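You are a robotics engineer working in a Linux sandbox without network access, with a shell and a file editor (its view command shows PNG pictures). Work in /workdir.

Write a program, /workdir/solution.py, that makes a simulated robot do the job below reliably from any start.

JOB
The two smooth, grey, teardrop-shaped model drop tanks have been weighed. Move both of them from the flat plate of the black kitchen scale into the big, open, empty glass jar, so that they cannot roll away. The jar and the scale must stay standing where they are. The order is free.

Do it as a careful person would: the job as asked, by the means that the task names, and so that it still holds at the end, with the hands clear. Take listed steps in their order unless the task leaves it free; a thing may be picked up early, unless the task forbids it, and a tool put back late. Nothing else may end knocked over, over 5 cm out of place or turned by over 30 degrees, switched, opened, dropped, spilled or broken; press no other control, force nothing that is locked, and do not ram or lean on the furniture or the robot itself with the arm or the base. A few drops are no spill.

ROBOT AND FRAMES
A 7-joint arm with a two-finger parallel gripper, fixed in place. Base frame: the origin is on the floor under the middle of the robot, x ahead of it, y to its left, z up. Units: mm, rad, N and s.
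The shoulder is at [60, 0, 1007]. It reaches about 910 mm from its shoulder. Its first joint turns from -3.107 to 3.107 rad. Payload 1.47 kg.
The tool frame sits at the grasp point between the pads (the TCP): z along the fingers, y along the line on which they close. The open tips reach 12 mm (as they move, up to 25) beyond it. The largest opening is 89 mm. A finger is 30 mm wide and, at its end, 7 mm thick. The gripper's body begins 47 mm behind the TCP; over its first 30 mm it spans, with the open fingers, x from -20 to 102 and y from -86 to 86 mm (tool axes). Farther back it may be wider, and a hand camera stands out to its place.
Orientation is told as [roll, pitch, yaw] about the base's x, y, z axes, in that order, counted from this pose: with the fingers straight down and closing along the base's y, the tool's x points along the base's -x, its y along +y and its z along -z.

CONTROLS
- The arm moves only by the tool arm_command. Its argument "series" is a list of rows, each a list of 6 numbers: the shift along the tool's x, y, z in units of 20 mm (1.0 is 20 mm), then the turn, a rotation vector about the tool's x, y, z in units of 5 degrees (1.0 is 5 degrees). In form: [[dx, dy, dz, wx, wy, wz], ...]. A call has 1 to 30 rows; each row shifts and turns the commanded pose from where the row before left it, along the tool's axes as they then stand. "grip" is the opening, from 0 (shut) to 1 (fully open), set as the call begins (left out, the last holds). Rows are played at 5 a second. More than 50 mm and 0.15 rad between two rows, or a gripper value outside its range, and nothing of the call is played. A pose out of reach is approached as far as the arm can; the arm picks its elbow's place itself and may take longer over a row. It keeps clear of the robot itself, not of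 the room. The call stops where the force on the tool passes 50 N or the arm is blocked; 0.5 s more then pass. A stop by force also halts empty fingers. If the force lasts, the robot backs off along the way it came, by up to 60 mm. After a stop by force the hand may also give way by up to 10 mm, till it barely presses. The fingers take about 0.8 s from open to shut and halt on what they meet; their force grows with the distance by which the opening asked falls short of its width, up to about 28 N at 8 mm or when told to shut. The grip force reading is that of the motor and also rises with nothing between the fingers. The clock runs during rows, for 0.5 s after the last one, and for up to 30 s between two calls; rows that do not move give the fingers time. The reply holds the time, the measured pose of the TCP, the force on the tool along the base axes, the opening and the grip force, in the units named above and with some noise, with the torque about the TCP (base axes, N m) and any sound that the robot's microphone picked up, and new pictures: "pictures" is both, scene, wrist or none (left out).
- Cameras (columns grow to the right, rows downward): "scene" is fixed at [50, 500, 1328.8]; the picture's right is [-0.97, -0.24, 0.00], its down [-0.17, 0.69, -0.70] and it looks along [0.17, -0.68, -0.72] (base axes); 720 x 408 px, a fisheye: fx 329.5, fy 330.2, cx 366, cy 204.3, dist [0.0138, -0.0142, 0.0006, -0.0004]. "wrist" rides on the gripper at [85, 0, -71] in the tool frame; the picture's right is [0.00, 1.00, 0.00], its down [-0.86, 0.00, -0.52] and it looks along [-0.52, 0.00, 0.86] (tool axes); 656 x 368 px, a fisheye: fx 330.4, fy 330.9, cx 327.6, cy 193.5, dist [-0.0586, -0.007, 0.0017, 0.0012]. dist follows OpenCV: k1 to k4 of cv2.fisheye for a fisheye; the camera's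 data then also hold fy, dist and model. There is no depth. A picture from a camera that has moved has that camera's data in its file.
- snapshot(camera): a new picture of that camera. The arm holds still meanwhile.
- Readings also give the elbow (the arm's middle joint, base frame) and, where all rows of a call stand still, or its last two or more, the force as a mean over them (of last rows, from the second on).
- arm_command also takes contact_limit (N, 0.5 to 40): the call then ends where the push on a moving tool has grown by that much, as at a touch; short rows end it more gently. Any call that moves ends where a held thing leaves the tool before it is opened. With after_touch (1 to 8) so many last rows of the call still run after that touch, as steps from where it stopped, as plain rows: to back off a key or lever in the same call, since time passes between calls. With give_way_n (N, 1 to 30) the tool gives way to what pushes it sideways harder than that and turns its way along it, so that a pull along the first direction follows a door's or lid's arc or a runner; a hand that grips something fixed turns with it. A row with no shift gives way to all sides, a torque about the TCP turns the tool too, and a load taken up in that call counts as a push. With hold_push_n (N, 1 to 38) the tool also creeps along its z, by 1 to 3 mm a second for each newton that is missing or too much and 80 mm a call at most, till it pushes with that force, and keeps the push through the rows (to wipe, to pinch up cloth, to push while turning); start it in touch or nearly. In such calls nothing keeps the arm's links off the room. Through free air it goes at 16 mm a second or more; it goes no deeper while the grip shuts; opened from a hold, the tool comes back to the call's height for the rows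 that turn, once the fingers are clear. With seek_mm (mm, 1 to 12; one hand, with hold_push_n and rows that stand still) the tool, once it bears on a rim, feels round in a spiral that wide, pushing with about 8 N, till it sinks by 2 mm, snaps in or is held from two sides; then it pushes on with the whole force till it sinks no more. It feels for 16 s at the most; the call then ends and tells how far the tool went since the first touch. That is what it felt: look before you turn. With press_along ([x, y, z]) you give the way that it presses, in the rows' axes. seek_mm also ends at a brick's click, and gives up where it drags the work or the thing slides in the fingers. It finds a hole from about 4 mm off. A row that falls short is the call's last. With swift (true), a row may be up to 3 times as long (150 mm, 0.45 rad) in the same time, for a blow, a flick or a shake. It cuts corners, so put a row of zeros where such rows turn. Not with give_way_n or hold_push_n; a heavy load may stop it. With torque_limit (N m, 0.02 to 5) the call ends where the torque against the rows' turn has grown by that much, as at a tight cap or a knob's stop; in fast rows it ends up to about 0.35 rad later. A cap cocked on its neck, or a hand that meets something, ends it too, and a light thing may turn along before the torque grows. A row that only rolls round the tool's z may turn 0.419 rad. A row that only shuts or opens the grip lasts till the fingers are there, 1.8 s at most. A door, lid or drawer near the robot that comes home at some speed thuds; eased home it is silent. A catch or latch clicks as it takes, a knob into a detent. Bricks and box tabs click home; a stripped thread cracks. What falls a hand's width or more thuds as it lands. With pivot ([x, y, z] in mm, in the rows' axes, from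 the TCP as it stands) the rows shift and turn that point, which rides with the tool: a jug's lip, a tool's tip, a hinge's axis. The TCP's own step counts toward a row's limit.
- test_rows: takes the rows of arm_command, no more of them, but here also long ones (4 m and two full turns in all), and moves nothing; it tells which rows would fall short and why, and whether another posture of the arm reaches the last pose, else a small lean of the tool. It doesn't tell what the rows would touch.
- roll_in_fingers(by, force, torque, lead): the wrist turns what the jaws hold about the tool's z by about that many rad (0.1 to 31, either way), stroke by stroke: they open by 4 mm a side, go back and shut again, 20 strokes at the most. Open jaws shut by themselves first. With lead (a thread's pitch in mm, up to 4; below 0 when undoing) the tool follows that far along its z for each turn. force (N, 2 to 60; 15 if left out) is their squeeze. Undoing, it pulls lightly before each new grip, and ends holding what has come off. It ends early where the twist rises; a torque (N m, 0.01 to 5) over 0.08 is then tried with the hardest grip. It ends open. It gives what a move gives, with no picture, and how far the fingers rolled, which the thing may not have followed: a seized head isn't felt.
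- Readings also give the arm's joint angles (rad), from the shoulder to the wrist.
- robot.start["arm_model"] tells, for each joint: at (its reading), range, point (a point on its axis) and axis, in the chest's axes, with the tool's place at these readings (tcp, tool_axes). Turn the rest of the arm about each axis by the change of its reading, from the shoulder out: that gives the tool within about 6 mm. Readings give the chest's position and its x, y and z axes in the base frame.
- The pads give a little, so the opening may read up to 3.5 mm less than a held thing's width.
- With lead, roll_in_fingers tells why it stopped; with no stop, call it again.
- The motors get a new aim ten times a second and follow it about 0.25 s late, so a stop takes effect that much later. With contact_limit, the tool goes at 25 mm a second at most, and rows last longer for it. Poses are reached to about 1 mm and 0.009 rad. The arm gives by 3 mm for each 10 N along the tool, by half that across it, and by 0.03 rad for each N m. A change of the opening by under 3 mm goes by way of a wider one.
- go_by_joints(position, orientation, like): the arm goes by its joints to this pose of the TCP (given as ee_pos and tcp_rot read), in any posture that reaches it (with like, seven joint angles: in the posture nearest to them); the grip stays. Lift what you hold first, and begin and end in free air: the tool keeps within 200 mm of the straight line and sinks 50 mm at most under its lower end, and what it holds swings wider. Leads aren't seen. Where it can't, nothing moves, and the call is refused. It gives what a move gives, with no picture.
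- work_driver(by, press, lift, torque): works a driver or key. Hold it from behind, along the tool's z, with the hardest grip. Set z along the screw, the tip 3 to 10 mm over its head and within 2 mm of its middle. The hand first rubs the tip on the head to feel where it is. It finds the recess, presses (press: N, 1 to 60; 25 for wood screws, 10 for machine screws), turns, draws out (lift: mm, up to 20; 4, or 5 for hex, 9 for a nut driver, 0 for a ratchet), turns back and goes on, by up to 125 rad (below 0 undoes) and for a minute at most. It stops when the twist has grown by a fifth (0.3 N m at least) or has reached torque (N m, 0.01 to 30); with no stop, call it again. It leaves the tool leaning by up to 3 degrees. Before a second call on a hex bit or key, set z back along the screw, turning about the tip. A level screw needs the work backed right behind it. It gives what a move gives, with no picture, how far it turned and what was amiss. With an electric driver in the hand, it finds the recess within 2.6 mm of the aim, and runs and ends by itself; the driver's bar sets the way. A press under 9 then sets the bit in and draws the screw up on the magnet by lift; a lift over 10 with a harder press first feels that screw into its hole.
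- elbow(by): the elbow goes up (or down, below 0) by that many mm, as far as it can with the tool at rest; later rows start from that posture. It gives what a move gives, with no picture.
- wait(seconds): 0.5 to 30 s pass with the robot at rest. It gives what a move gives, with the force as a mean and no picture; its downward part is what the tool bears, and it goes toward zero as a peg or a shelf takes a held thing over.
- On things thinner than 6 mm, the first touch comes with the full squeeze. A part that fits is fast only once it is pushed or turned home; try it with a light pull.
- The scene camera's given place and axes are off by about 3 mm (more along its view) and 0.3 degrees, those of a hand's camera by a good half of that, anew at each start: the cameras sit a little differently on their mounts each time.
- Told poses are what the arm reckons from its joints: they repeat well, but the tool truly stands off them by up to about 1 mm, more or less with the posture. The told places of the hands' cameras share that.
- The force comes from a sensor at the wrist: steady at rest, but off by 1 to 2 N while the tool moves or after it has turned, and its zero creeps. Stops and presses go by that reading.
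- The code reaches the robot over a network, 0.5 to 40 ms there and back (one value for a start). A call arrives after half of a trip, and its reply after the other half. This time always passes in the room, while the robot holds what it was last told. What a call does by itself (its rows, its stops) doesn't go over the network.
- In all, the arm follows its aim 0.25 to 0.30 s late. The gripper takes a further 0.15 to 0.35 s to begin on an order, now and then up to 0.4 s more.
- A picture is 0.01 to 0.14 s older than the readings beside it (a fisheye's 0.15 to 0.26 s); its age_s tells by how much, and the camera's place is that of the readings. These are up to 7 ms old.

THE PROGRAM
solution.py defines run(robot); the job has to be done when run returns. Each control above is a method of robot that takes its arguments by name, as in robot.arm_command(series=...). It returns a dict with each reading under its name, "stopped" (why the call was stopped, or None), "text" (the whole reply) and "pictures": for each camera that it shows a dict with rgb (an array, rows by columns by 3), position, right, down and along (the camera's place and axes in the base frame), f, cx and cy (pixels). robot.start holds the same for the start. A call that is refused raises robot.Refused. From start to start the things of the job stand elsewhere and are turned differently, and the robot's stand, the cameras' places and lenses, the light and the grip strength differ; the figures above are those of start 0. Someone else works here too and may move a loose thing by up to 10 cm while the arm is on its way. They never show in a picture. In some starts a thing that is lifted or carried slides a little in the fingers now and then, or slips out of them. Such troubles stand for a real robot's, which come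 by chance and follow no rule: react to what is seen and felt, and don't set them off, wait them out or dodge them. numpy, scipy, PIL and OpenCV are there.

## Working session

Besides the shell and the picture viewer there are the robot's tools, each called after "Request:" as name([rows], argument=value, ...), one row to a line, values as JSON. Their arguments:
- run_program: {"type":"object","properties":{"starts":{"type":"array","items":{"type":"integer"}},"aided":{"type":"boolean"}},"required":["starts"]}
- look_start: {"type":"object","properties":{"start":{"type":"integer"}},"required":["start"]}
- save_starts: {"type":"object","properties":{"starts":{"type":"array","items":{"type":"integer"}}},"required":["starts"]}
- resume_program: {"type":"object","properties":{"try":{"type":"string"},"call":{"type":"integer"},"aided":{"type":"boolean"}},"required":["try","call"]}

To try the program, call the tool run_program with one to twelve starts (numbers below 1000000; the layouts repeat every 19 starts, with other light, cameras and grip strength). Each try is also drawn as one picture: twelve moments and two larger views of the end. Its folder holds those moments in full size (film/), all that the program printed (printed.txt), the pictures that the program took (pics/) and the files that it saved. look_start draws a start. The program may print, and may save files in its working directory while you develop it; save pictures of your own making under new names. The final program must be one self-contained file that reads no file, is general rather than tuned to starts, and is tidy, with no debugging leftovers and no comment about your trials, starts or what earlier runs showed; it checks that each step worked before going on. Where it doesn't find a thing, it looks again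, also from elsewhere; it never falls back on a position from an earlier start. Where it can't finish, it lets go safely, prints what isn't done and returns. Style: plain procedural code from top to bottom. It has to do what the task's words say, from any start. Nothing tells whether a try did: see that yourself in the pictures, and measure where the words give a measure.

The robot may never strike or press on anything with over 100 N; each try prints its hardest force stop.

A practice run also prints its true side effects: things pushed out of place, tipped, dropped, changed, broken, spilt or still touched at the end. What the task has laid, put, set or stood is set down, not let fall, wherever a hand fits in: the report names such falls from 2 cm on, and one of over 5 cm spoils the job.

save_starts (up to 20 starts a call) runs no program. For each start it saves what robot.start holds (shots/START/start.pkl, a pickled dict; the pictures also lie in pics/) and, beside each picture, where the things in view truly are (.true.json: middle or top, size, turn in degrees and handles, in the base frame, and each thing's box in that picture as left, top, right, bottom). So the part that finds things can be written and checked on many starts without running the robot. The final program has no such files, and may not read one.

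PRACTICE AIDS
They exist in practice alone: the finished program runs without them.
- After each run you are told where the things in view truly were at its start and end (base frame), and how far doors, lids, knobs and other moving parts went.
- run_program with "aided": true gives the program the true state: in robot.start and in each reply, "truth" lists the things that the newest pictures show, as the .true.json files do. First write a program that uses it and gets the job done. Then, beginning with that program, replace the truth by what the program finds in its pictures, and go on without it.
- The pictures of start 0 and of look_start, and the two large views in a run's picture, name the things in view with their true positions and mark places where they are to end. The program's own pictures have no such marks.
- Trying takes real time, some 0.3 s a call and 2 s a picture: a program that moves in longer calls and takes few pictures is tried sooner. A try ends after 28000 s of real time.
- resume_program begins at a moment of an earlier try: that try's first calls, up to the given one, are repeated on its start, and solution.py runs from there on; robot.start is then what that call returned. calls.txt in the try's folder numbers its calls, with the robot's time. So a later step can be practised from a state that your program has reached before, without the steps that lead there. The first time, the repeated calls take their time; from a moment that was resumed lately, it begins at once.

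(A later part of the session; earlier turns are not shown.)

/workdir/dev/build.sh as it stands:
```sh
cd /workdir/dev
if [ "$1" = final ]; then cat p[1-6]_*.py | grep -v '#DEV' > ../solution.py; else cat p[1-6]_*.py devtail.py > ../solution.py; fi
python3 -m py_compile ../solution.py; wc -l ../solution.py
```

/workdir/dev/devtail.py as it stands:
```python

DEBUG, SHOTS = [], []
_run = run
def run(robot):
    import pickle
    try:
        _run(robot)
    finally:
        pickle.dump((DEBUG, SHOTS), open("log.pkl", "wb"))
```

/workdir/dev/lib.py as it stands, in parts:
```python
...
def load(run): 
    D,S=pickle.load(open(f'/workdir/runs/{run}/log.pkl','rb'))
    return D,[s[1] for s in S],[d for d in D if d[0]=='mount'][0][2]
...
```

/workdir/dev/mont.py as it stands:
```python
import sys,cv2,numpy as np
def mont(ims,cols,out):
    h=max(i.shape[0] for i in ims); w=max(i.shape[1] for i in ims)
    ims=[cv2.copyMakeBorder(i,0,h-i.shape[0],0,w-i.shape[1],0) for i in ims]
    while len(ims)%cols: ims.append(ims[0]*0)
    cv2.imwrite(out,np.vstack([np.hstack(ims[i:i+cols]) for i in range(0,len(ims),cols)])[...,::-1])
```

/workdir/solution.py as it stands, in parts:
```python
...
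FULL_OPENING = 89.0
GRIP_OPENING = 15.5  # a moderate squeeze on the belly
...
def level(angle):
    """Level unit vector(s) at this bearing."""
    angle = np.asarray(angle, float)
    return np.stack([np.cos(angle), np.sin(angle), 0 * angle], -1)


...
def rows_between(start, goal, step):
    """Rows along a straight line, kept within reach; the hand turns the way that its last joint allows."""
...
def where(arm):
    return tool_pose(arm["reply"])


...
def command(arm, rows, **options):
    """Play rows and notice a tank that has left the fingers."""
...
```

View /workdir/runs/011_start38/film.png

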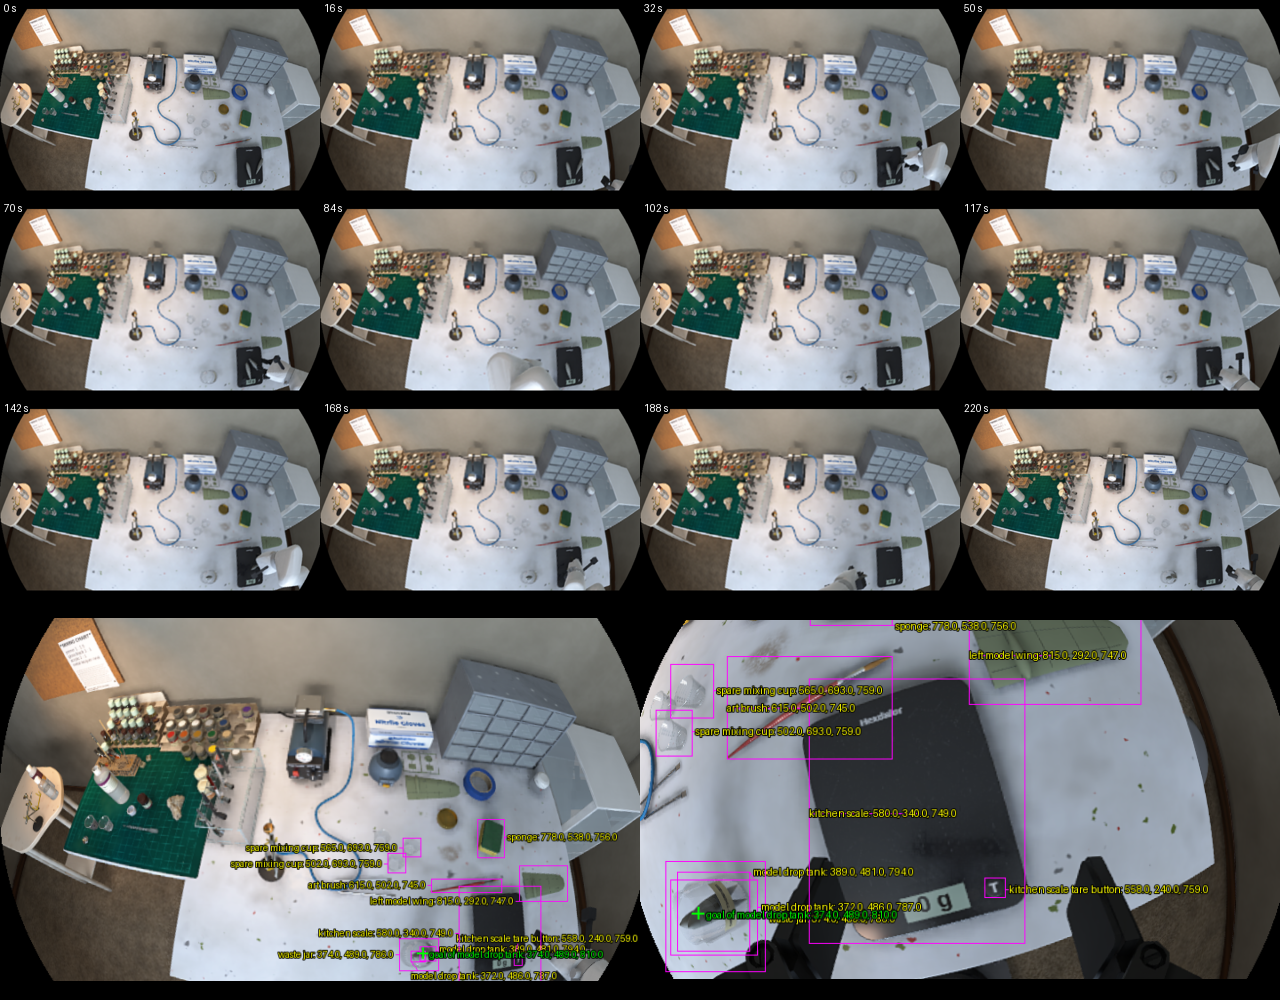

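```bash
cd /workdir/dev; cat ev.py; cat sub.py; cat lib.py; python3 ev.py ../runs/011*
```

```text
from lib import *
import sys
for run in sys.argv[1:]:
    run=run.split('/')[-1]
    D,S,me=load(run); out=[]; r=None; lastjar=None; lastt=None
    for k,d in enumerate(D):
        if d[0]=='pic':
            r=S[d[1]]; n=d[1]
            if 'truth' in r:
                j=true(r,'waste jar')
                if j:
                    j=np.array(j[0]['centre'])
                    if lastjar is not None and np.linalg.norm(j-lastjar)>2.5: out.append('JARMOVE%d(%.0f)'%(n,np.linalg.norm(j-lastjar)))
                    lastjar=j
                h=true_held(r)
                if h and lastt is not None and np.linalg.norm(h[0]-lastt)>2.5: out.append('SLIDE%d%s'%(n,np.round(h[0]-lastt)))
                lastt=h[0] if h else None
        elif d[0]=='grip': out.append('\n   p%d %s%d/%d'%(n,'JAR' if d[2]['for_jar'] else 'TURN',d[2]['tilt'],d[2]['opening']))
        elif d[0]=='STOP': out.append('STOP@p%d(%s|%.0f)'%(n,d[2][15:32],d[3]))
        elif d[0]=='inside':
            e=[];q=k-1
            while D[q][0] in('tank','colour'):
                if D[q][0]=='tank': e.append(D[q][1])
                q-=1
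            out.append('in%d[%s]'%(len(d[1]),' '.join('%.0f'%(100*x) for x in sorted(e)[::-1][:3])))
        elif d[0] in('JOINTS','REFUSED'): out.append(d[0])
        elif d[0]=='note': out.append(str(d[1]))
    print(run,' '.join(out))
def sub(s,a,b,new):
    i=s.index(a); j=s.index(b,i) if b else len(s); return s[:i]+new+s[j:]
def rep(s,a,b):
    assert a in s, a
    return s.replace(a,b)
import pickle,glob,time,os
DEBUG=[]
for f in ('p1_head','p2_geom','p3_vision','p4_plan'):
    if os.path.exists(f'/workdir/dev/{f}.py'): exec(open(f'/workdir/dev/{f}.py').read())
from mont import mont
np.set_printoptions(precision=1,suppress=True,linewidth=200)
def true(r,name): return [t for t in r['truth'] if t['name']==name]
def load(run): 
    D,S=pickle.load(open(f'/workdir/runs/{run}/log.pkl','rb'))
    return D,[s[1] for s in S],[d for d in D if d[0]=='mount'][0][2]
def true_held(r):
    p,A=tool_pose(r)
    ts=[t for t in true(r,'model drop tank') if np.linalg.norm(np.array(t['centre'])-p)<35]
    if not ts or r['grip_force']<4 or not 16.5<r['width']<22: return None
    t=min(ts,key=lambda t:np.linalg.norm((np.array(t['centre'])-p)@A-[2,0,28]))
    return (np.array(t['centre'])-p)@A,t
def true_lying(t):
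    a=-level(np.radians(t['yaw'])); c=np.array(t['centre'],float); c[2]=(PLATE_Z if c[2]>760 else BENCH_Z)+TANK_RADIUS
    return c-51.25*a,a
def crop(v,P,half=110,K=2,img=None,tanks=()):
    im=(255*(v['rgb']/255.)**0.7).astype(np.uint8) if img is None else img
    im=cv2.resize(im,None,fx=K,fy=K,interpolation=cv2.INTER_CUBIC)
    for t in tanks:
        for p in project(v,tank_outline(t[0][None],t[1][None],v['position'])[0][0]): cv2.circle(im,tuple((K*p+(K-1)/2).round().astype(int)),1,(0,255,0),-1)
    return cv2.getRectSubPix(im,(2*half*K,2*half*K),tuple(map(float,K*project(v,P))))
def edgeim(v,kind='solid'): return np.repeat((np.abs(v['edges'][kind,'sharp'])*255).clip(0,255).astype(np.uint8)[...,None],3,2)
011_start20 
   p4 JAR42/38 in1[39 3 2] 
   p13 TURN0/38 STOP@p14(12: the force on |1) 
   p16 JAR42/38 in2[30 22 11]
011_start21 
   p4 JAR42/38 in1[33 9 8] 
   p13 TURN0/38 
   p16 JAR42/38 in2[21 20 8]
011_start26 
   p4 JAR42/38 in1[47 11 10] 
   p13 JAR36/38 in2[29 21 9]
011_start27 
   p4 JAR42/38 in2[43 18 10] 
   p13 TURN0/38 
   p16 JAR42/38 in2[33 30 10]
011_start29 
   p4 JAR42/38 in2[39 18 9] 
   p13 TURN24/38 
   p16 JAR42/38 in2[35 28 14]
011_start38 
   p4 TURN0/38 
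   p7 JAR42/38 in2[29 16 8] 
   p16 TURN0/38 
   p19 JAR42/38 in2[23 21 6]
```

```bash
cd /workdir/dev; cat jv.py; cat > sv.py <<'E'
from lib import *
import sys
for run in sys.argv[1:]:
    run=run.split('/')[-1]
    D,S,me=load(run); nrel=0
    for k,d in enumerate(D):
        if d[0]=='pic': n=d[1]
        if d[0]=='inside':
            nrel+=1
            q=k-1; e=[]
            while D[q][0] in('tank','colour'): e.append(D[q]); q-=1
            s=''
            for x in e[::-1][:5]:
                s+= ' | %.2f %s'%(x[1],np.round(x[2])) if x[0]=='tank' else ' c%.2f %.2f'%(x[1],x[2])
            print(run,n,nrel,s)
E
python3 sv.py ../runs/009* ../runs/010* ../runs/011*
```

```text
from lib import *
import sys
for run in sys.argv[1:]:
    run=run.split('/')[-1]; D,S,me=load(run); o=[]
    for k,d in enumerate(D):
        if d[0]=='pic': r=S[d[1]]; n=d[1]
        if d[0]=='jar' and D[k-1][0]=='jar':
            j=true(r,'waste jar'); e=D[k-1]
            o.append('%d:%.0f/%.0f/%.0f e%.1f%s'%(n,100*e[1],100*d[1],100*d[2],np.linalg.norm(e[3]-j[0]['centre'][:2]) if j else -1,' TILT%s'%j[0]['tilt'] if j and j[0].get('tilt',0)>0 else ''))
    print(run[4:],' | '.join(o))
009_start3 12 1  | 0.37 [442. 510. 794.] c0.06 -0.83 | 0.10 [452. 527. 783.] | 0.09 [417. 502. 783.]
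009_start3 25 2  | 0.39 [440. 510. 791.] c0.07 -0.82 | 0.26 [420. 518. 796.] c0.08 -0.46 | 0.12 [417. 492. 798.]
009_start4 15 1  | 0.36 [463. 477. 789.] c0.07 -0.32 | 0.21 [470. 491. 784.] c0.05 -0.40 | 0.04 [436. 474. 805.]
009_start4 28 2  | 0.30 [460. 478. 789.] c0.07 -0.37 | 0.26 [477. 465. 796.] c0.08 -0.76 | 0.19 [473. 492. 783.]
009_start5 15 1  | 0.37 [276. 460. 795.] c0.06 -0.42 | 0.11 [255. 492. 798.] | 0.08 [291. 464. 785.] | 0.06 [242. 459. 804.]
009_start5 28 2  | 0.42 [263. 464. 788.] c0.08 -0.87 | 0.25 [269. 482. 794.] c0.10 -0.97 | 0.18 [287. 458. 806.]
009_start6 8 1  | 0.17 [498. 565. 788.] c0.04 -0.33 | 0.07 [492. 599. 790.] | 0.06 [480. 611. 794.] | 0.05 [480. 612. 792.]
009_start6 15 2  | 0.20 [483. 589. 788.] c0.07 -0.64 | 0.12 [465. 577. 802.] | 0.12 [509. 586. 802.] | 0.09 [462. 580. 792.]
009_start6 28 3  | 0.24 [488. 606. 795.] c0.07 -0.92 | 0.14 [481. 588. 790.] | 0.12 [509. 590. 798.] | 0.12 [481. 586. 792.]
009_start6 32 4  | 0.25 [487. 604. 796.] c0.06 -0.42 | 0.17 [501. 574. 791.] c0.05 -0.41 | 0.16 [507. 595. 789.]
009_start9 12 1  | 0.39 [379. 351. 796.] c0.08 -0.69 | 0.09 [397. 358. 784.] | 0.02 [384. 374. 796.]
009_start9 22 2  | 0.51 [376. 352. 793.] c0.13 -1.18 | 0.35 [380. 371. 791.] c0.11 -1.13 | 0.12 [396. 362. 791.]
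010_start11 11 1  | 0.52 [340. 436. 792.] c0.06 -0.97 | 0.24 [345. 460. 778.] c0.06 -0.36 | 0.11 [338. 412. 804.]
010_start11 20 2  | 0.29 [340. 436. 793.] c0.07 -1.23 | 0.29 [322. 427. 788.] c0.09 -0.90 | 0.11 [351. 456. 786.]
010_start12 11 1  | 0.26 [382. 397. 785.] c0.04 -0.21 | 0.10 [372. 386. 799.] | 0.08 [360. 388. 789.] | 0.06 [374. 370. 803.]
010_start12 26 2  | 0.37 [360. 392. 785.] c0.09 -0.72 | 0.23 [386. 396. 791.] c0.04 -0.22 | 0.16 [377. 369. 805.]
010_start13 11 1  | 0.30 [379. 412. 786.] c0.06 -0.26 | 0.07 [379. 391. 798.]
010_start13 20 2  | 0.36 [380. 413. 788.] c0.08 -0.97 | 0.25 [365. 405. 795.] c0.07 -0.77
010_start14 11 1  | 0.36 [277. 674. 788.] c0.06 -0.31 | 0.11 [285. 656. 797.] | 0.11 [285. 656. 797.] | 0.10 [286. 658. 803.]
010_start14 20 2  | 0.29 [295. 677. 793.] c0.06 -0.33 | 0.18 [278. 676. 790.] c0.06 -0.31 | 0.12 [299. 654. 793.]
010_start15 11 1  | 0.41 [323. 575. 793.] c0.07 -1.05 | 0.07 [339. 590. 803.] | 0.07 [342. 583. 791.] | 0.05 [326. 595. 786.]
010_start15 23 2  | 0.34 [323. 576. 792.] c0.07 -1.10 | 0.25 [332. 591. 797.] c0.08 -1.04 | 0.10 [327. 559. 795.]
010_start16 11 1  | 0.38 [377. 540. 792.] c0.07 -0.50 | 0.15 [393. 513. 791.] c0.12 -0.25 | 0.12 [391. 555. 786.]
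010_start16 20 2  | 0.28 [391. 527. 794.] c0.09 -0.34 | 0.27 [376. 540. 792.] c0.07 -0.48 | 0.08 [392. 556. 798.]
010_start17 11 1  | 0.32 [390. 347. 790.] c0.05 -0.39 | 0.14 [394. 328. 780.] | 0.11 [408. 360. 779.] | 0.11 [407. 341. 796.]
010_start17 20 2  | 0.24 [391. 348. 786.] c0.08 -0.56 | 0.19 [402. 333. 793.] c0.05 -0.30 | 0.14 [405. 360. 804.]
010_start18 11 1  | 0.42 [298. 493. 788.] c0.07 -0.30 | 0.11 [296. 471. 800.] | 0.10 [318. 489. 784.] | 0.10 [283. 484. 806.]
010_start18 23 2  | 0.26 [298. 492. 787.] c0.07 -0.33 | 0.18 [302. 474. 794.] c0.07 -0.40 | 0.10 [315. 488. 784.]
011_start20 11 1  | 0.39 [457. 505. 792.] c0.08 -0.75 | 0.03 [432. 501. 797.] | 0.02 [437. 504. 795.]
011_start20 23 2  | 0.30 [457. 506. 791.] c0.09 -0.75 | 0.22 [442. 518. 796.] c0.12 -0.74 | 0.11 [469. 527. 785.]
011_start21 11 1  | 0.33 [361. 550. 791.] c0.05 -0.45 | 0.09 [353. 523. 796.] | 0.08 [369. 531. 785.] | 0.07 [373. 524. 786.]
011_start21 23 2  | 0.21 [361. 550. 791.] c0.05 -0.51 | 0.20 [371. 534. 794.] c0.07 -0.40 | 0.08 [374. 568. 789.]
011_start26 11 1  | 0.47 [297. 390. 792.] c0.08 -0.86 | 0.11 [274. 381. 793.] | 0.10 [295. 366. 805.] | 0.09 [270. 379. 784.]
011_start26 20 2  | 0.29 [280. 383. 788.] c0.08 -0.78 | 0.21 [285. 399. 779.] c0.08 -0.41 | 0.09 [306. 391. 803.]
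011_start27 11 1  | 0.43 [381. 454. 788.] c0.04 -0.84 | 0.18 [392. 466. 783.] c0.04 -0.26 | 0.10 [359. 453. 797.]
011_start27 23 2  | 0.33 [365. 452. 792.] c0.07 -0.98 | 0.30 [386. 455. 790.] c0.06 -0.51 | 0.10 [383. 428. 804.]
011_start29 11 1  | 0.39 [381. 583. 787.] c0.05 -0.37 | 0.18 [359. 583. 793.] c0.07 -0.17 | 0.09 [372. 570. 805.]
011_start29 23 2  | 0.35 [401. 592. 793.] c0.06 -0.55 | 0.28 [382. 578. 788.] c0.06 -0.33 | 0.14 [370. 599. 786.]
011_start38 14 1  | 0.29 [370. 482. 796.] c0.09 -0.28 | 0.16 [379. 494. 785.] c0.05 -0.61 | 0.08 [376. 464. 803.]
011_start38 26 2  | 0.23 [392. 478. 798.] c0.05 -0.48 | 0.21 [370. 481. 793.] c0.10 -0.28 | 0.06 [382. 512. 799.]
```

Request:
run_program(starts=[101,102,103,104,105,106,107,108,109,110,111,112], aided=true)

```text
start 101: the program ran to its end; ended at 192 s after 90 calls; force stops 0; side effects: none; picture: runs/012_start101/film.png
truly, at the start (base frame, mm): model drop tank middle [656.0, 405.0, 769.0], turned -160.0 degrees; waste jar middle [484.0, 588.0, 786.0], turned -125.0 degrees; model drop tank middle [705.0, 290.0, 769.0], turned 41.0 degrees
truly, at the end (base frame, mm): model drop tank middle [498.0, 591.0, 793.0], turned 12.0 degrees; waste jar middle [485.0, 589.0, 786.0], turned -125.0 degrees; model drop tank middle [478.0, 587.0, 791.0], turned 1.0 degrees; paint stirrer middle [467.0, 686.0, 742.0], turned -47.0 degrees; paint stirrer middle [485.0, 718.0, 742.0], turned -41.0 degrees; spare mixing cup middle [572.0, 693.0, 759.0], turned -5.0 degrees; spare mixing cup middle [636.0, 693.0, 759.0], turned 35.0 degrees; spare mixing cup middle [594.0, 764.0, 759.0], turned -45.0 degrees; airbrush middle [356.0, 910.0, 827.0], turned -31.0 degrees; art brush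 middle [686.0, 502.0, 745.0], turned -37.0 degrees; airbrush holder middle [331.0, 903.0, 791.0], turned -45.0 degrees; air hose middle [552.0, 906.0, 763.0]; kitchen scale middle [650.0, 340.0, 749.0], turned -45.0 degrees; waste jar lid middle [795.0, 676.0, 746.0], turned -45.0 degrees
truly, parts that move: kitchen scale tare button slides from 0 (shut) to 2 (open) mm: -0 at the start, -0 to -0 on the way, -0 at the end; shaker switch turns from -14 (shut) to 14 (open) degrees: -14 at the start, -14 to -14 on the way, -14 at the end
Both tanks stand in the jar.

start 102: the program ran to its end; ended at 141 s after 68 calls; force stops 0; side effects: none; picture: runs/012_start102/film.png
truly, at the start (base frame, mm): model drop tank middle [571.0, 381.0, 769.0], turned -64.0 degrees; waste jar middle [291.0, 392.0, 786.0], turned 131.0 degrees; model drop tank middle [576.0, 271.0, 769.0], turned 156.0 degrees; kitchen scale tare button middle [522.0, 205.0, 759.0], slid to -0.0 (shut 0.0, open 2.0); kitchen scale middle [544.0, 304.0, 749.0], turned -45.0 degrees; art brush middle [580.0, 467.0, 745.0], turned -37.0 degrees
truly, at the end (base frame, mm): model drop tank middle [293.0, 405.0, 795.0], turned -148.0 degrees; waste jar middle [291.0, 392.0, 786.0], turned 131.0 degrees; model drop tank middle [296.0, 386.0, 795.0], turned -102.0 degrees; kitchen scale tare button middle [522.0, 205.0, 759.0], slid to -0.0 (shut 0.0, open 2.0); kitchen scale middle [544.0, 304.0, 749.0], turned -45.0 degrees; art brush middle [580.0, 467.0, 745.0], turned -37.0 degrees; left model wing middle [779.0, 257.0, 747.0], turned -45.0 degrees; sponge middle [742.0, 502.0, 756.0]; spare mixing cup middle [530.0, 658.0, 759.0], turned 35.0 degrees; spare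 mixing cup middle [466.0, 658.0, 759.0], turned -5.0 degrees
truly, parts that move: kitchen scale tare button slides from 0 (shut) to 2 (open) mm: -0 at the start, -0 to -0 on the way, -0 at the end; airbrush trigger slides from 0 (shut) to 4 (open) mm: -0 at the start, -0 to -0 on the way, -0 at the end
Both tanks stand in the jar.

start 103: the program ran to its end; ended at 181 s after 86 calls; force stops 0; side effects: none; picture: runs/012_start103/film.png
truly, at the start (base frame, mm): model drop tank middle [651.0, 371.0, 769.0], turned -20.0 degrees; waste jar middle [384.0, 451.0, 786.0], turned -67.0 degrees; model drop tank middle [602.0, 287.0, 769.0], turned -154.0 degrees; kitchen scale tare button middle [558.0, 240.0, 759.0], slid to -0.0 (shut 0.0, open 2.0)
truly, at the end (base frame, mm): model drop tank middle [383.0, 457.0, 787.0], turned 175.0 degrees; waste jar middle [383.0, 450.0, 786.0], turned -68.0 degrees; model drop tank middle [384.0, 434.0, 792.0], turned -150.0 degrees; kitchen scale tare button middle [558.0, 240.0, 759.0], slid to -0.0 (shut 0.0, open 2.0); kitchen scale middle [580.0, 340.0, 749.0], turned -45.0 degrees; art brush middle [615.0, 502.0, 745.0], turned -37.0 degrees; left model wing middle [815.0, 292.0, 747.0], turned -45.0 degrees; sponge middle [778.0, 538.0, 756.0]; spare mixing cup middle [565.0, 693.0, 759.0], turned 35.0 degrees
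truly, parts that move: kitchen scale tare button slides from 0 (shut) to 2 (open) mm: -0 at the start, -0 to -0 on the way, -0 at the end
Both tanks stand in the jar.

start 104: the program ran to its end; ended at 138 s after 68 calls; force stops 0; side effects: none; picture: runs/012_start104/film.png
truly, at the start (base frame, mm): model drop tank middle [542.0, 345.0, 769.0], turned 58.0 degrees; waste jar middle [387.0, 362.0, 786.0], turned -34.0 degrees; model drop tank middle [621.0, 316.0, 769.0], turned 2.0 degrees; paint stirrer middle [361.0, 650.0, 742.0], turned -47.0 degrees; kitchen scale middle [544.0, 304.0, 749.0], turned -45.0 degrees
truly, at the end (base frame, mm): model drop tank middle [393.0, 368.0, 793.0], turned -133.0 degrees; waste jar middle [387.0, 362.0, 786.0], turned -34.0 degrees; model drop tank middle [380.0, 354.0, 794.0], turned -90.0 degrees; kitchen scale tare button middle [522.0, 205.0, 759.0], slid to -0.0 (shut 0.0, open 2.0); kitchen scale middle [544.0, 304.0, 749.0], turned -45.0 degrees; art brush middle [580.0, 467.0, 745.0], turned -37.0 degrees; left model wing middle [779.0, 257.0, 747.0], turned -45.0 degrees; sponge middle [742.0, 502.0, 756.0]; spare mixing cup middle [530.0, 658.0, 759.0], turned 35.0 degrees
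truly, parts that move: airbrush trigger slides from 0 (shut) to 4 (open) mm: -0 at the start, -0 to -0 on the way, -0 at the end; kitchen scale tare button slides from 0 (shut) to 2 (open) mm: -0 at the start, -0 to -0 on the way, -0 at the end
Both tanks stand in the jar.

start 105: the program ran to its end; ended at 181 s after 86 calls; force stops 0; side effects: none; picture: runs/012_start105/film.png
truly, at the start (base frame, mm): model drop tank middle [583.0, 368.0, 769.0], turned -61.0 degrees; waste jar middle [384.0, 583.0, 786.0], turned -168.0 degrees; model drop tank middle [686.0, 403.0, 769.0], turned -151.0 degrees; kitchen scale tare button middle [593.0, 275.0, 759.0], slid to -0.0 (shut 0.0, open 2.0)
truly, at the end (base frame, mm): model drop tank middle [383.0, 581.0, 787.0], turned 171.0 degrees; waste jar middle [384.0, 583.0, 786.0], turned -168.0 degrees; model drop tank middle [372.0, 596.0, 794.0], turned 119.0 degrees; kitchen scale tare button middle [593.0, 275.0, 759.0], slid to -0.0 (shut 0.0, open 2.0); kitchen scale middle [615.0, 375.0, 749.0], turned -45.0 degrees; art brush middle [650.0, 538.0, 745.0], turned -37.0 degrees; left model wing middle [850.0, 327.0, 747.0], turned -45.0 degrees; sponge middle [813.0, 573.0, 756.0]; spare mixing cup middle [601.0, 729.0, 759.0], turned 35.0 degrees
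truly, parts that move: kitchen scale tare button slides from 0 (shut) to 2 (open) mm: -0 at the start, -0 to -0 on the way, -0 at the end; airbrush trigger slides from 0 (shut) to 4 (open) mm: -0 at the start, -0 to -0 on the way, -0 at the end
Both tanks stand in the jar.

start 106: the program ran to its end; ended at 137 s after 68 calls; force stops 0; side effects: none; picture: runs/012_start106/film.png
truly, at the start (base frame, mm): model drop tank middle [625.0, 384.0, 769.0], turned 23.0 degrees; waste jar middle [337.0, 436.0, 786.0], turned 155.0 degrees; model drop tank middle [622.0, 227.0, 769.0], turned 16.0 degrees
truly, at the end (base frame, mm): model drop tank middle [345.0, 438.0, 792.0], turned 176.0 degrees; waste jar middle [337.0, 436.0, 786.0], turned 155.0 degrees; model drop tank middle [325.0, 431.0, 795.0], turned 100.0 degrees; kitchen scale tare button middle [593.0, 205.0, 759.0], slid to -0.0 (shut 0.0, open 2.0); kitchen scale middle [615.0, 304.0, 749.0], turned -45.0 degrees; art brush middle [650.0, 467.0, 745.0], turned -37.0 degrees; left model wing middle [850.0, 257.0, 747.0], turned -45.0 degrees; sponge middle [813.0, 502.0, 756.0]; spare mixing cup middle [601.0, 658.0, 759.0], turned 35.0 degrees; spare mixing cup middle [537.0, 658.0, 759.0], turned -5.0 degrees
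truly, parts that move: airbrush trigger slides from 0 (shut) to 4 (open) mm: -0 at the start, -0 to -0 on the way, -0 at the end; kitchen scale tare button slides from 0 (shut) to 2 (open) mm: -0 at the start, -0 to -0 on the way, -0 at the end
Both tanks stand in the jar.

start 107: the program ran to its end; ended at 179 s after 88 calls; force stops 0; side effects: none; picture: runs/012_start107/film.png
truly, at the start (base frame, mm): model drop tank middle [604.0, 313.0, 769.0], turned -33.0 degrees; waste jar middle [385.0, 392.0, 786.0], turned -172.0 degrees; model drop tank middle [531.0, 234.0, 769.0], turned -159.0 degrees
truly, at the end (base frame, mm): model drop tank middle [389.0, 387.0, 792.0], turned 151.0 degrees; waste jar middle [385.0, 392.0, 786.0], turned -172.0 degrees; model drop tank middle [369.0, 395.0, 795.0], turned 62.0 degrees; kitchen scale tare button middle [522.0, 205.0, 759.0], slid to -0.0 (shut 0.0, open 2.0); kitchen scale middle [544.0, 304.0, 749.0], turned -45.0 degrees; art brush middle [580.0, 467.0, 745.0], turned -37.0 degrees; left model wing middle [779.0, 257.0, 747.0], turned -45.0 degrees; sponge middle [742.0, 502.0, 756.0]; spare mixing cup middle [530.0, 658.0, 759.0], turned 35.0 degrees; spare mixing cup middle [466.0, 658.0, 759.0], turned -5.0 degrees
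truly, parts that move: kitchen scale tare button slides from 0 (shut) to 2 (open) mm: -0 at the start, -0 to -0 on the way, -0 at the end; airbrush trigger slides from 0 (shut) to 4 (open) mm: -0 at the start, -0 to -0 on the way, -0 at the end
Both tanks stand in the jar.

start 108: the program ran to its end; ended at 136 s after 68 calls; force stops 0; side effects: none; picture: runs/012_start108/film.png
truly, at the start (base frame, mm): model drop tank middle [586.0, 341.0, 769.0], turned -48.0 degrees; waste jar middle [373.0, 415.0, 786.0], turned -53.0 degrees; model drop tank middle [566.0, 253.0, 769.0], turned 43.0 degrees
truly, at the end (base frame, mm): model drop tank middle [356.0, 409.0, 795.0], turned -138.0 degrees; waste jar middle [373.0, 415.0, 786.0], turned -53.0 degrees; model drop tank middle [376.0, 416.0, 787.0], turned -69.0 degrees; kitchen scale tare button middle [523.0, 204.0, 759.0], slid to -0.0 (shut 0.0, open 2.0); kitchen scale middle [544.0, 304.0, 749.0], turned -45.0 degrees; art brush middle [580.0, 467.0, 745.0], turned -37.0 degrees; left model wing middle [780.0, 256.0, 747.0], turned -45.0 degrees; sponge middle [742.0, 502.0, 756.0]; spare mixing cup middle [530.0, 658.0, 759.0], turned 35.0 degrees; spare mixing cup middle [467.0, 658.0, 759.0], turned -5.0 degrees
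truly, parts that move: airbrush trigger slides from 0 (shut) to 4 (open) mm: -0 at the start, -0 to -0 on the way, -0 at the end; kitchen scale tare button slides from 0 (shut) to 2 (open) mm: -0 at the start, -0 to -0 on the way, -0 at the end
Both tanks stand in the jar.

start 109: the program ran to its end; ended at 144 s after 69 calls; force stops 0; side effects: none; picture: runs/012_start109/film.png
truly, at the start (base frame, mm): model drop tank middle [528.0, 428.0, 769.0], turned 97.0 degrees; waste jar middle [281.0, 672.0, 786.0], turned -148.0 degrees; model drop tank middle [580.0, 368.0, 769.0], turned 45.0 degrees; kitchen scale tare button middle [522.0, 275.0, 759.0], slid to -0.0 (shut 0.0, open 2.0)
truly, at the end (base frame, mm): model drop tank middle [292.0, 680.0, 793.0], turned 19.0 degrees; waste jar middle [281.0, 673.0, 786.0], turned -149.0 degrees; model drop tank middle [275.0, 669.0, 792.0], turned 37.0 degrees; kitchen scale tare button middle [522.0, 275.0, 759.0], slid to -0.0 (shut 0.0, open 2.0); kitchen scale middle [544.0, 375.0, 749.0], turned -45.0 degrees; art brush middle [580.0, 538.0, 745.0], turned -37.0 degrees; left model wing middle [779.0, 327.0, 747.0], turned -45.0 degrees; sponge middle [742.0, 573.0, 756.0]; spare mixing cup middle [530.0, 729.0, 759.0], turned 35.0 degrees
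truly, parts that move: kitchen scale tare button slides from 0 (shut) to 2 (open) mm: -0 at the start, -0 to -0 on the way, -0 at the end; airbrush trigger slides from 0 (shut) to 4 (open) mm: -0 at the start, -0 to -0 on the way, -0 at the end; pressure knob turns from 0 (shut) to 240 (open) degrees: 120 at the start, 120 to 120 on the way, 120 at the end
Both tanks stand in the jar.

start 110: the program ran to its end; ended at 177 s after 86 calls; force stops 0; side effects: none; picture: runs/012_start110/film.png
truly, at the start (base frame, mm): model drop tank middle [553.0, 393.0, 769.0], turned -118.0 degrees; waste jar middle [326.0, 581.0, 786.0], turned -107.0 degrees; model drop tank middle [578.0, 270.0, 769.0], turned -109.0 degrees; kitchen scale tare button middle [558.0, 240.0, 759.0], slid to -0.0 (shut 0.0, open 2.0)
truly, at the end (base frame, mm): model drop tank middle [320.0, 571.0, 794.0], turned -70.0 degrees; waste jar middle [325.0, 584.0, 786.0], turned -109.0 degrees; model drop tank middle [321.0, 595.0, 794.0], turned -27.0 degrees; kitchen scale tare button middle [558.0, 240.0, 759.0], slid to -0.0 (shut 0.0, open 2.0); kitchen scale middle [580.0, 340.0, 749.0], turned -45.0 degrees; art brush middle [615.0, 502.0, 745.0], turned -37.0 degrees; left model wing middle [815.0, 292.0, 747.0], turned -45.0 degrees; sponge middle [778.0, 538.0, 756.0]; spare mixing cup middle [565.0, 693.0, 759.0], turned 35.0 degrees; spare mixing cup middle [502.0, 693.0, 759.0], turned -5.0 degrees
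truly, parts that move: kitchen scale tare button slides from 0 (shut) to 2 (open) mm: -0 at the start, -0 to -0 on the way, -0 at the end; airbrush trigger slides from 0 (shut) to 4 (open) mm: -0 at the start, -0 to -0 on the way, -0 at the end; shaker switch turns from -14 (shut) to 14 (open) degrees: -14 at the start, -14 to -14 on the way, -14 at the end
Both tanks stand in the jar.

start 111: the program ran to its end; ended at 169 s after 81 calls; force stops 0; side effects: none; picture: runs/012_start111/film.png
truly, at the start (base frame, mm): model drop tank middle [541.0, 367.0, 769.0], turned 158.0 degrees; waste jar middle [381.0, 535.0, 786.0], turned -52.0 degrees; model drop tank middle [481.0, 297.0, 769.0], turned 131.0 degrees; kitchen scale tare button middle [522.0, 205.0, 759.0], slid to -0.0 (shut 0.0, open 2.0)
truly, at the end (base frame, mm): model drop tank middle [392.0, 549.0, 792.0], turned -24.0 degrees; waste jar middle [380.0, 537.0, 786.0], turned -53.0 degrees; model drop tank middle [378.0, 531.0, 787.0], turned -31.0 degrees; kitchen scale tare button middle [522.0, 205.0, 759.0], slid to -0.0 (shut 0.0, open 2.0); kitchen scale middle [544.0, 304.0, 749.0], turned -45.0 degrees; art brush middle [580.0, 467.0, 745.0], turned -37.0 degrees; left model wing middle [779.0, 257.0, 747.0], turned -45.0 degrees; sponge middle [742.0, 502.0, 756.0]; spare mixing cup middle [530.0, 658.0, 759.0], turned 35.0 degrees; spare mixing cup middle [466.0, 658.0, 759.0], turned -5.0 degrees
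truly, parts that move: kitchen scale tare button slides from 0 (shut) to 2 (open) mm: -0 at the start, -0 to -0 on the way, -0 at the end; airbrush trigger slides from 0 (shut) to 4 (open) mm: -0 at the start, -0 to -0 on the way, -0 at the end; pressure knob turns from 0 (shut) to 240 (open) degrees: 120 at the start, 120 to 120 on the way, 120 at the end; shaker switch turns from -14 (shut) to 14 (open) degrees: -14 at the start, -14 to -14 on the way, -14 at the end
The jar isn't seen where it was; looking again.
Both tanks stand in the jar.

start 112: the program ran to its end; ended at 137 s after 68 calls; force stops 0; side effects: none; picture: runs/012_start112/film.png
truly, at the start (base frame, mm): model drop tank middle [588.0, 300.0, 769.0], turned 136.0 degrees; waste jar middle [394.0, 343.0, 786.0], turned -130.0 degrees; model drop tank middle [663.0, 362.0, 769.0], turned 113.0 degrees
truly, at the end (base frame, mm): model drop tank middle [385.0, 335.0, 789.0], turned -58.0 degrees; waste jar middle [393.0, 343.0, 786.0], turned -130.0 degrees; model drop tank middle [402.0, 346.0, 787.0], turned -62.0 degrees; kitchen scale tare button middle [558.0, 240.0, 759.0], slid to -0.0 (shut 0.0, open 2.0); kitchen scale middle [580.0, 340.0, 749.0], turned -45.0 degrees; art brush middle [615.0, 502.0, 745.0], turned -37.0 degrees; left model wing middle [815.0, 292.0, 747.0], turned -45.0 degrees; sponge middle [778.0, 538.0, 756.0]; spare mixing cup middle [565.0, 693.0, 759.0], turned 35.0 degrees
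truly, parts that move: kitchen scale tare button slides from 0 (shut) to 2 (open) mm: -0 at the start, -0 to -0 on the way, -0 at the end
Both tanks stand in the jar.
```

```bash
cd /workdir/dev; python3 ev.py ../runs/012* | grep -v '^012.*[0-9] $' | grep -E 'SLIDE|JARMOVE|LOST|STOP|JOINTS'; python3 jv.py ../runs/012*
cat > fault_jar.py <<'E'

_stand = stand_in_jar
def stand_in_jar(arm, scene):
    rng = np.random.default_rng(int(abs(scene["jar"][0] * 1000)))
    off = rng.uniform(15, 100) * level(rng.uniform(0, 6.3))
    print("INJECTED jar belief offset", off.round())
    scene["jar"] = scene["jar"] + off
    scene["inside"] = [(t + off, a) for t, a in scene["inside"]]
    return _stand(arm, scene)
E
cat > fault_slip.py <<'E'

_move, FAULT = move, {"left": 1}
def move(arm, goal, step=30.0, **options):
    if arm["held"] and FAULT["left"]:
        rng = np.random.default_rng(int(abs(goal[0][0] * 1000 + goal[0][2] * 777)))
        if rng.random() < 0.4:
            FAULT["left"] -= 1
            rows = rows_between(where(arm), goal, step)[:30]
            k = int(rng.integers(1, len(rows) + 1))
            command(arm, rows[:k], **options)
            print("INJECTED slip at", np.round(arm["reply"]["ee_pos"]))
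            arm["robot"].arm_command(series=[[0.0] * 6] * 3, grip=0.3)
            command(arm, [[0.0] * 6] * 3, grip=GRIP_OPENING / FULL_OPENING)
    return _move(arm, goal, step, **options)
E
sh build.sh; cat fault_jar.py >> ../solution.py
```

```text
   p16 JAR42/38 STOP@p19(8: the force on t|1) in2[24 24 17]
012_start107 JOINTS 
   p16 JAR42/38 JARMOVE20(3) in2[33 30 15]
   p13 JAR30/38 in1[36 11 11] JARMOVE22(3) in2[44 42 19]
start101 6:18/18/14 e2.2 | 7:38/38/20 e0.4 | 8:40/40/22 e0.7 | 18:18/21/18 e5.4 | 19:23/23/18 e3.4 | 20:42/42/22 e0.7
start102 6:35/35/23 e1.1 | 7:56/56/21 e1.1 | 8:63/63/31 e1.5 | 15:31/31/24 e0.7 | 16:33/33/32 e2.9 | 17:42/35/34 e2.9
start103 6:35/35/23 e0.5 | 7:33/33/21 e2.5 | 8:36/39/25 e0.6 | 18:36/36/21 e1.8 | 19:34/34/20 e0.6 | 20:43/43/25 e0.4
start104 6:27/27/23 e3.6 | 7:47/47/24 e3.1 | 8:41/41/27 e0.6 | 15:20/22/21 e4.3 | 16:37/37/22 e3.1 | 17:36/36/30 e0.4
start105 6:31/31/18 e1.4 | 7:43/43/23 e0.1 | 8:54/54/29 e0.2 | 18:33/33/21 e0.9 | 19:43/43/22 e3.7 | 20:44/44/25 e0.1
start106 6:33/33/27 e0.6 | 7:47/47/28 e0.6 | 8:60/60/30 e0.8 | 15:37/37/27 e1.0 | 16:50/50/32 e0.7 | 17:61/61/28 e1.0
start107 6:38/38/18 e1.0 | 7:43/43/24 e1.1 | 8:53/53/22 e0.9 | 18:37/37/16 e0.3 | 19:31/31/22 e0.4 | 20:43/43/31 e0.4
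start108 6:38/38/19 e2.9 | 7:30/30/20 e1.4 | 8:46/46/25 e0.5 | 15:39/39/18 e1.0 | 16:41/41/20 e0.8 | 17:42/42/26 e1.4
start109 6:34/34/30 e1.7 | 7:41/41/24 e1.1 | 8:51/51/26 e0.6 | 15:26/20/18 e2.4 | 16:32/32/19 e0.3 | 17:49/49/20 e1.1
start110 6:29/29/17 e1.8 | 7:43/43/29 e2.6 | 8:56/56/22 e2.1 | 18:27/27/18 e0.7 | 19:30/30/30 e1.9 | 20:59/59/38 e0.9
start111 6:36/36/15 e0.3 | 7:43/43/20 e1.5 | 8:59/59/27 e1.0 | 15:17/20/17 e2.9 | 16:20/26/25 e5.1 | 17:30/49/22 e3.3 | 20:25/21/16 e3.2 | 21:40/40/23 e1.8 | 22:39/39/26 e1.0
start112 6:22/19/16 e1.4 | 7:25/25/20 e2.2 | 8:36/36/31 e0.7 | 15:18/18/17 e1.3 | 16:34/34/25 e0.5 | 17:41/41/27 e0.5
1051 ../solution.py
```

Request:
run_program(starts=[1,3,6,9,12,14], aided=true)

```text
start 1: the program ran to its end; ended at 224 s after 105 calls; force stops 0; side effects: none; picture: runs/013_start1/film.png
truly, at the start (base frame, mm): model drop tank middle [529.0, 379.0, 769.0], turned -119.0 degrees; waste jar middle [453.0, 509.0, 786.0], turned 149.0 degrees; model drop tank middle [587.0, 284.0, 769.0], turned -61.0 degrees; kitchen scale tare button middle [558.0, 240.0, 759.0], slid to -0.0 (shut 0.0, open 2.0)
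truly, at the end (base frame, mm): model drop tank middle [458.0, 522.0, 793.0], turned 36.0 degrees; waste jar middle [453.0, 509.0, 786.0], turned 149.0 degrees; model drop tank middle [449.0, 502.0, 792.0], turned 79.0 degrees; kitchen scale tare button middle [558.0, 240.0, 759.0], slid to -0.0 (shut 0.0, open 2.0); kitchen scale middle [580.0, 339.0, 749.0], turned -45.0 degrees; art brush middle [615.0, 502.0, 745.0], turned -37.0 degrees; left model wing middle [815.0, 292.0, 747.0], turned -45.0 degrees; sponge middle [778.0, 537.0, 756.0]; spare mixing cup middle [566.0, 693.0, 759.0], turned 35.0 degrees; spare mixing cup middle [502.0, 693.0, 759.0], turned -5.0 degrees
truly, parts that move: kitchen scale tare button slides from 0 (shut) to 2 (open) mm: -0 at the start, -0 to -0 on the way, -0 at the end; shaker switch turns from -14 (shut) to 14 (open) degrees: -14 at the start, -14 to -14 on the way, -14 at the end
INJECTED jar belief offset [-20.  -2.   0.]
The jar isn't seen where it was; looking again.
INJECTED jar belief offset [-21.   1.   0.]
The jar isn't seen where it was; looking again.
Both tanks stand in the jar.

start 3: the program ran to its end; ended at 221 s after 106 calls; force stops 0; side effects: none; picture: runs/013_start3/film.png
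truly, at the start (base frame, mm): model drop tank middle [522.0, 328.0, 769.0], turned 7.0 degrees; waste jar middle [437.0, 508.0, 786.0], turned -129.0 degrees; model drop tank middle [611.0, 312.0, 769.0], turned -135.0 degrees; kitchen scale tare button middle [558.0, 240.0, 759.0], slid to -0.0 (shut 0.0, open 2.0)
truly, at the end (base frame, mm): model drop tank middle [438.0, 498.0, 793.0], turned 96.0 degrees; waste jar middle [438.0, 506.0, 786.0], turned -130.0 degrees; model drop tank middle [448.0, 519.0, 791.0], turned 122.0 degrees; kitchen scale tare button middle [558.0, 240.0, 759.0], slid to -0.0 (shut 0.0, open 2.0); kitchen scale middle [580.0, 339.0, 749.0], turned -45.0 degrees; art brush middle [615.0, 502.0, 745.0], turned -37.0 degrees; left model wing middle [815.0, 292.0, 747.0], turned -45.0 degrees; sponge middle [778.0, 537.0, 756.0]; spare mixing cup middle [566.0, 693.0, 759.0], turned 35.0 degrees; spare mixing cup middle [502.0, 693.0, 759.0], turned -5.0 degrees
truly, parts that move: kitchen scale tare button slides from 0 (shut) to 2 (open) mm: -0 at the start, -0 to -0 on the way, -0 at the end; shaker switch turns from -14 (shut) to 14 (open) degrees: -14 at the start, -14 to -14 on the way, -14 at the end
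INJECTED jar belief offset [-14.  18.   0.]
The jar isn't seen where it was; looking again.
INJECTED jar belief offset [74. 34.  0.]
The jar isn't seen where it was; looking again.
Both tanks stand in the jar.

start 6: the program ran to its end; ended at 238 s after 113 calls; force stops 0; side effects: none; picture: runs/013_start6/film.png
truly, at the start (base frame, mm): model drop tank middle [656.0, 405.0, 769.0], turned -160.0 degrees; waste jar middle [484.0, 588.0, 786.0], turned -125.0 degrees; model drop tank middle [705.0, 290.0, 769.0], turned 41.0 degrees; kitchen scale tare button middle [629.0, 240.0, 759.0], slid to -0.0 (shut 0.0, open 2.0); kitchen scale middle [650.0, 340.0, 749.0], turned -45.0 degrees
truly, at the end (base frame, mm): model drop tank middle [478.0, 578.0, 793.0], turned 11.0 degrees; waste jar middle [484.0, 586.0, 786.0], turned -124.0 degrees; model drop tank middle [481.0, 597.0, 795.0], turned -98.0 degrees; kitchen scale tare button middle [629.0, 240.0, 759.0], slid to -0.0 (shut 0.0, open 2.0); kitchen scale middle [650.0, 340.0, 749.0], turned -45.0 degrees; art brush middle [686.0, 502.0, 745.0], turned -37.0 degrees; left model wing middle [886.0, 292.0, 747.0], turned -45.0 degrees; sponge middle [848.0, 538.0, 756.0]; spare mixing cup middle [636.0, 693.0, 759.0], turned 35.0 degrees; spare mixing cup middle [572.0, 693.0, 759.0], turned -5.0 degrees
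truly, parts that move: kitchen scale tare button slides from 0 (shut) to 2 (open) mm: -0 at the start, -0 to -0 on the way, -0 at the end; shaker switch turns from -14 (shut) to 14 (open) degrees: -14 at the start, -14 to -14 on the way, -14 at the end
INJECTED jar belief offset [  6. -58.   0.]
The jar isn't seen where it was; looking again.
INJECTED jar belief offset [ 53. -14.   0.]
The jar isn't seen where it was; looking again.
Both tanks stand in the jar.

start 9: the program ran to its end; ended at 191 s after 93 calls; force stops 0; side effects: none; picture: runs/013_start9/film.png
truly, at the start (base frame, mm): model drop tank middle [542.0, 345.0, 769.0], turned 58.0 degrees; waste jar middle [387.0, 362.0, 786.0], turned -34.0 degrees; model drop tank middle [621.0, 316.0, 769.0], turned 2.0 degrees; kitchen scale tare button middle [522.0, 205.0, 759.0], slid to -0.0 (shut 0.0, open 2.0); kitchen scale middle [544.0, 304.0, 749.0], turned -45.0 degrees
truly, at the end (base frame, mm): model drop tank middle [397.0, 369.0, 795.0], turned -110.0 degrees; waste jar middle [389.0, 362.0, 786.0], turned -34.0 degrees; model drop tank middle [390.0, 350.0, 793.0], turned -174.0 degrees; kitchen scale tare button middle [522.0, 205.0, 759.0], slid to -0.0 (shut 0.0, open 2.0); kitchen scale middle [544.0, 304.0, 749.0], turned -45.0 degrees; art brush middle [580.0, 467.0, 745.0], turned -37.0 degrees; left model wing middle [779.0, 257.0, 747.0], turned -45.0 degrees; sponge middle [742.0, 502.0, 756.0]; spare mixing cup middle [530.0, 658.0, 759.0], turned 35.0 degrees; spare mixing cup middle [466.0, 658.0, 759.0], turned -5.0 degrees
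truly, parts that move: kitchen scale tare button slides from 0 (shut) to 2 (open) mm: -0 at the start, -0 to -0 on the way, -0 at the end; airbrush trigger slides from 0 (shut) to 4 (open) mm: -0 at the start, -0 to -0 on the way, -0 at the end
INJECTED jar belief offset [ 22. -20.   0.]
The jar isn't seen where it was; looking again.
INJECTED jar belief offset [ 21. -24.   0.]
The jar isn't seen where it was; looking again.
Both tanks stand in the jar.

start 12: the program ran to its end; ended at 226 s after 110 calls; force stops 0; side effects: none; picture: runs/013_start12/film.png
truly, at the start (base frame, mm): model drop tank middle [604.0, 312.0, 769.0], turned -33.0 degrees; waste jar middle [385.0, 392.0, 786.0], turned -172.0 degrees; model drop tank middle [531.0, 234.0, 769.0], turned -159.0 degrees; kitchen scale tare button middle [523.0, 204.0, 759.0], slid to -0.0 (shut 0.0, open 2.0); kitchen scale middle [544.0, 304.0, 749.0], turned -45.0 degrees
truly, at the end (base frame, mm): model drop tank middle [391.0, 398.0, 788.0], turned 126.0 degrees; waste jar middle [385.0, 391.0, 786.0], turned -172.0 degrees; model drop tank middle [375.0, 376.0, 792.0], turned 170.0 degrees; kitchen scale tare button middle [523.0, 204.0, 759.0], slid to -0.0 (shut 0.0, open 2.0); kitchen scale middle [544.0, 304.0, 749.0], turned -45.0 degrees; art brush middle [580.0, 467.0, 745.0], turned -37.0 degrees; left model wing middle [780.0, 256.0, 747.0], turned -45.0 degrees; sponge middle [742.0, 502.0, 756.0]; spare mixing cup middle [530.0, 658.0, 759.0], turned 35.0 degrees; spare mixing cup middle [467.0, 658.0, 759.0], turned -5.0 degrees
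truly, parts that move: kitchen scale tare button slides from 0 (shut) to 2 (open) mm: -0 at the start, -0 to -0 on the way, -0 at the end; airbrush trigger slides from 0 (shut) to 4 (open) mm: -0 at the start, -0 to -0 on the way, -0 at the end
INJECTED jar belief offset [ 26. -77.   0.]
The jar isn't seen where it was; looking again.
INJECTED jar belief offset [-30.  23.   0.]
The jar isn't seen where it was; looking again.
Both tanks stand in the jar.

start 14: the program ran to its end; ended at 226 s after 107 calls; force stops 0; side effects: none; picture: runs/013_start14/film.png
truly, at the start (base frame, mm): model drop tank middle [528.0, 428.0, 769.0], turned 97.0 degrees; waste jar middle [281.0, 672.0, 786.0], turned -148.0 degrees; model drop tank middle [580.0, 368.0, 769.0], turned 45.0 degrees
truly, at the end (base frame, mm): model drop tank middle [278.0, 684.0, 795.0], turned 71.0 degrees; waste jar middle [281.0, 670.0, 786.0], turned -149.0 degrees; model drop tank middle [284.0, 663.0, 792.0], turned 109.0 degrees; kitchen scale tare button middle [522.0, 275.0, 759.0], slid to -0.0 (shut 0.0, open 2.0); kitchen scale middle [544.0, 375.0, 749.0], turned -45.0 degrees; art brush middle [580.0, 538.0, 745.0], turned -37.0 degrees; left model wing middle [779.0, 327.0, 747.0], turned -45.0 degrees; sponge middle [742.0, 573.0, 756.0]; spare mixing cup middle [530.0, 729.0, 759.0], turned 35.0 degrees
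truly, parts that move: kitchen scale tare button slides from 0 (shut) to 2 (open) mm: -0 at the start, -0 to -0 on the way, -0 at the end; shaker switch turns from -14 (shut) to 14 (open) degrees: -14 at the start, -14 to -14 on the way, -14 at the end; airbrush trigger slides from 0 (shut) to 4 (open) mm: -0 at the start, -0 to -0 on the way, -0 at the end; pressure knob turns from 0 (shut) to 240 (open) degrees: 120 at the start, 120 to 120 on the way, 120 at the end
INJECTED jar belief offset [ 64. -37.   0.]
The jar isn't seen where it was; looking again.
INJECTED jar belief offset [ 59. -17.   0.]
The jar isn't seen where it was; looking again.
The jar isn't seen where it was; looking again.
Both tanks stand in the jar.
```

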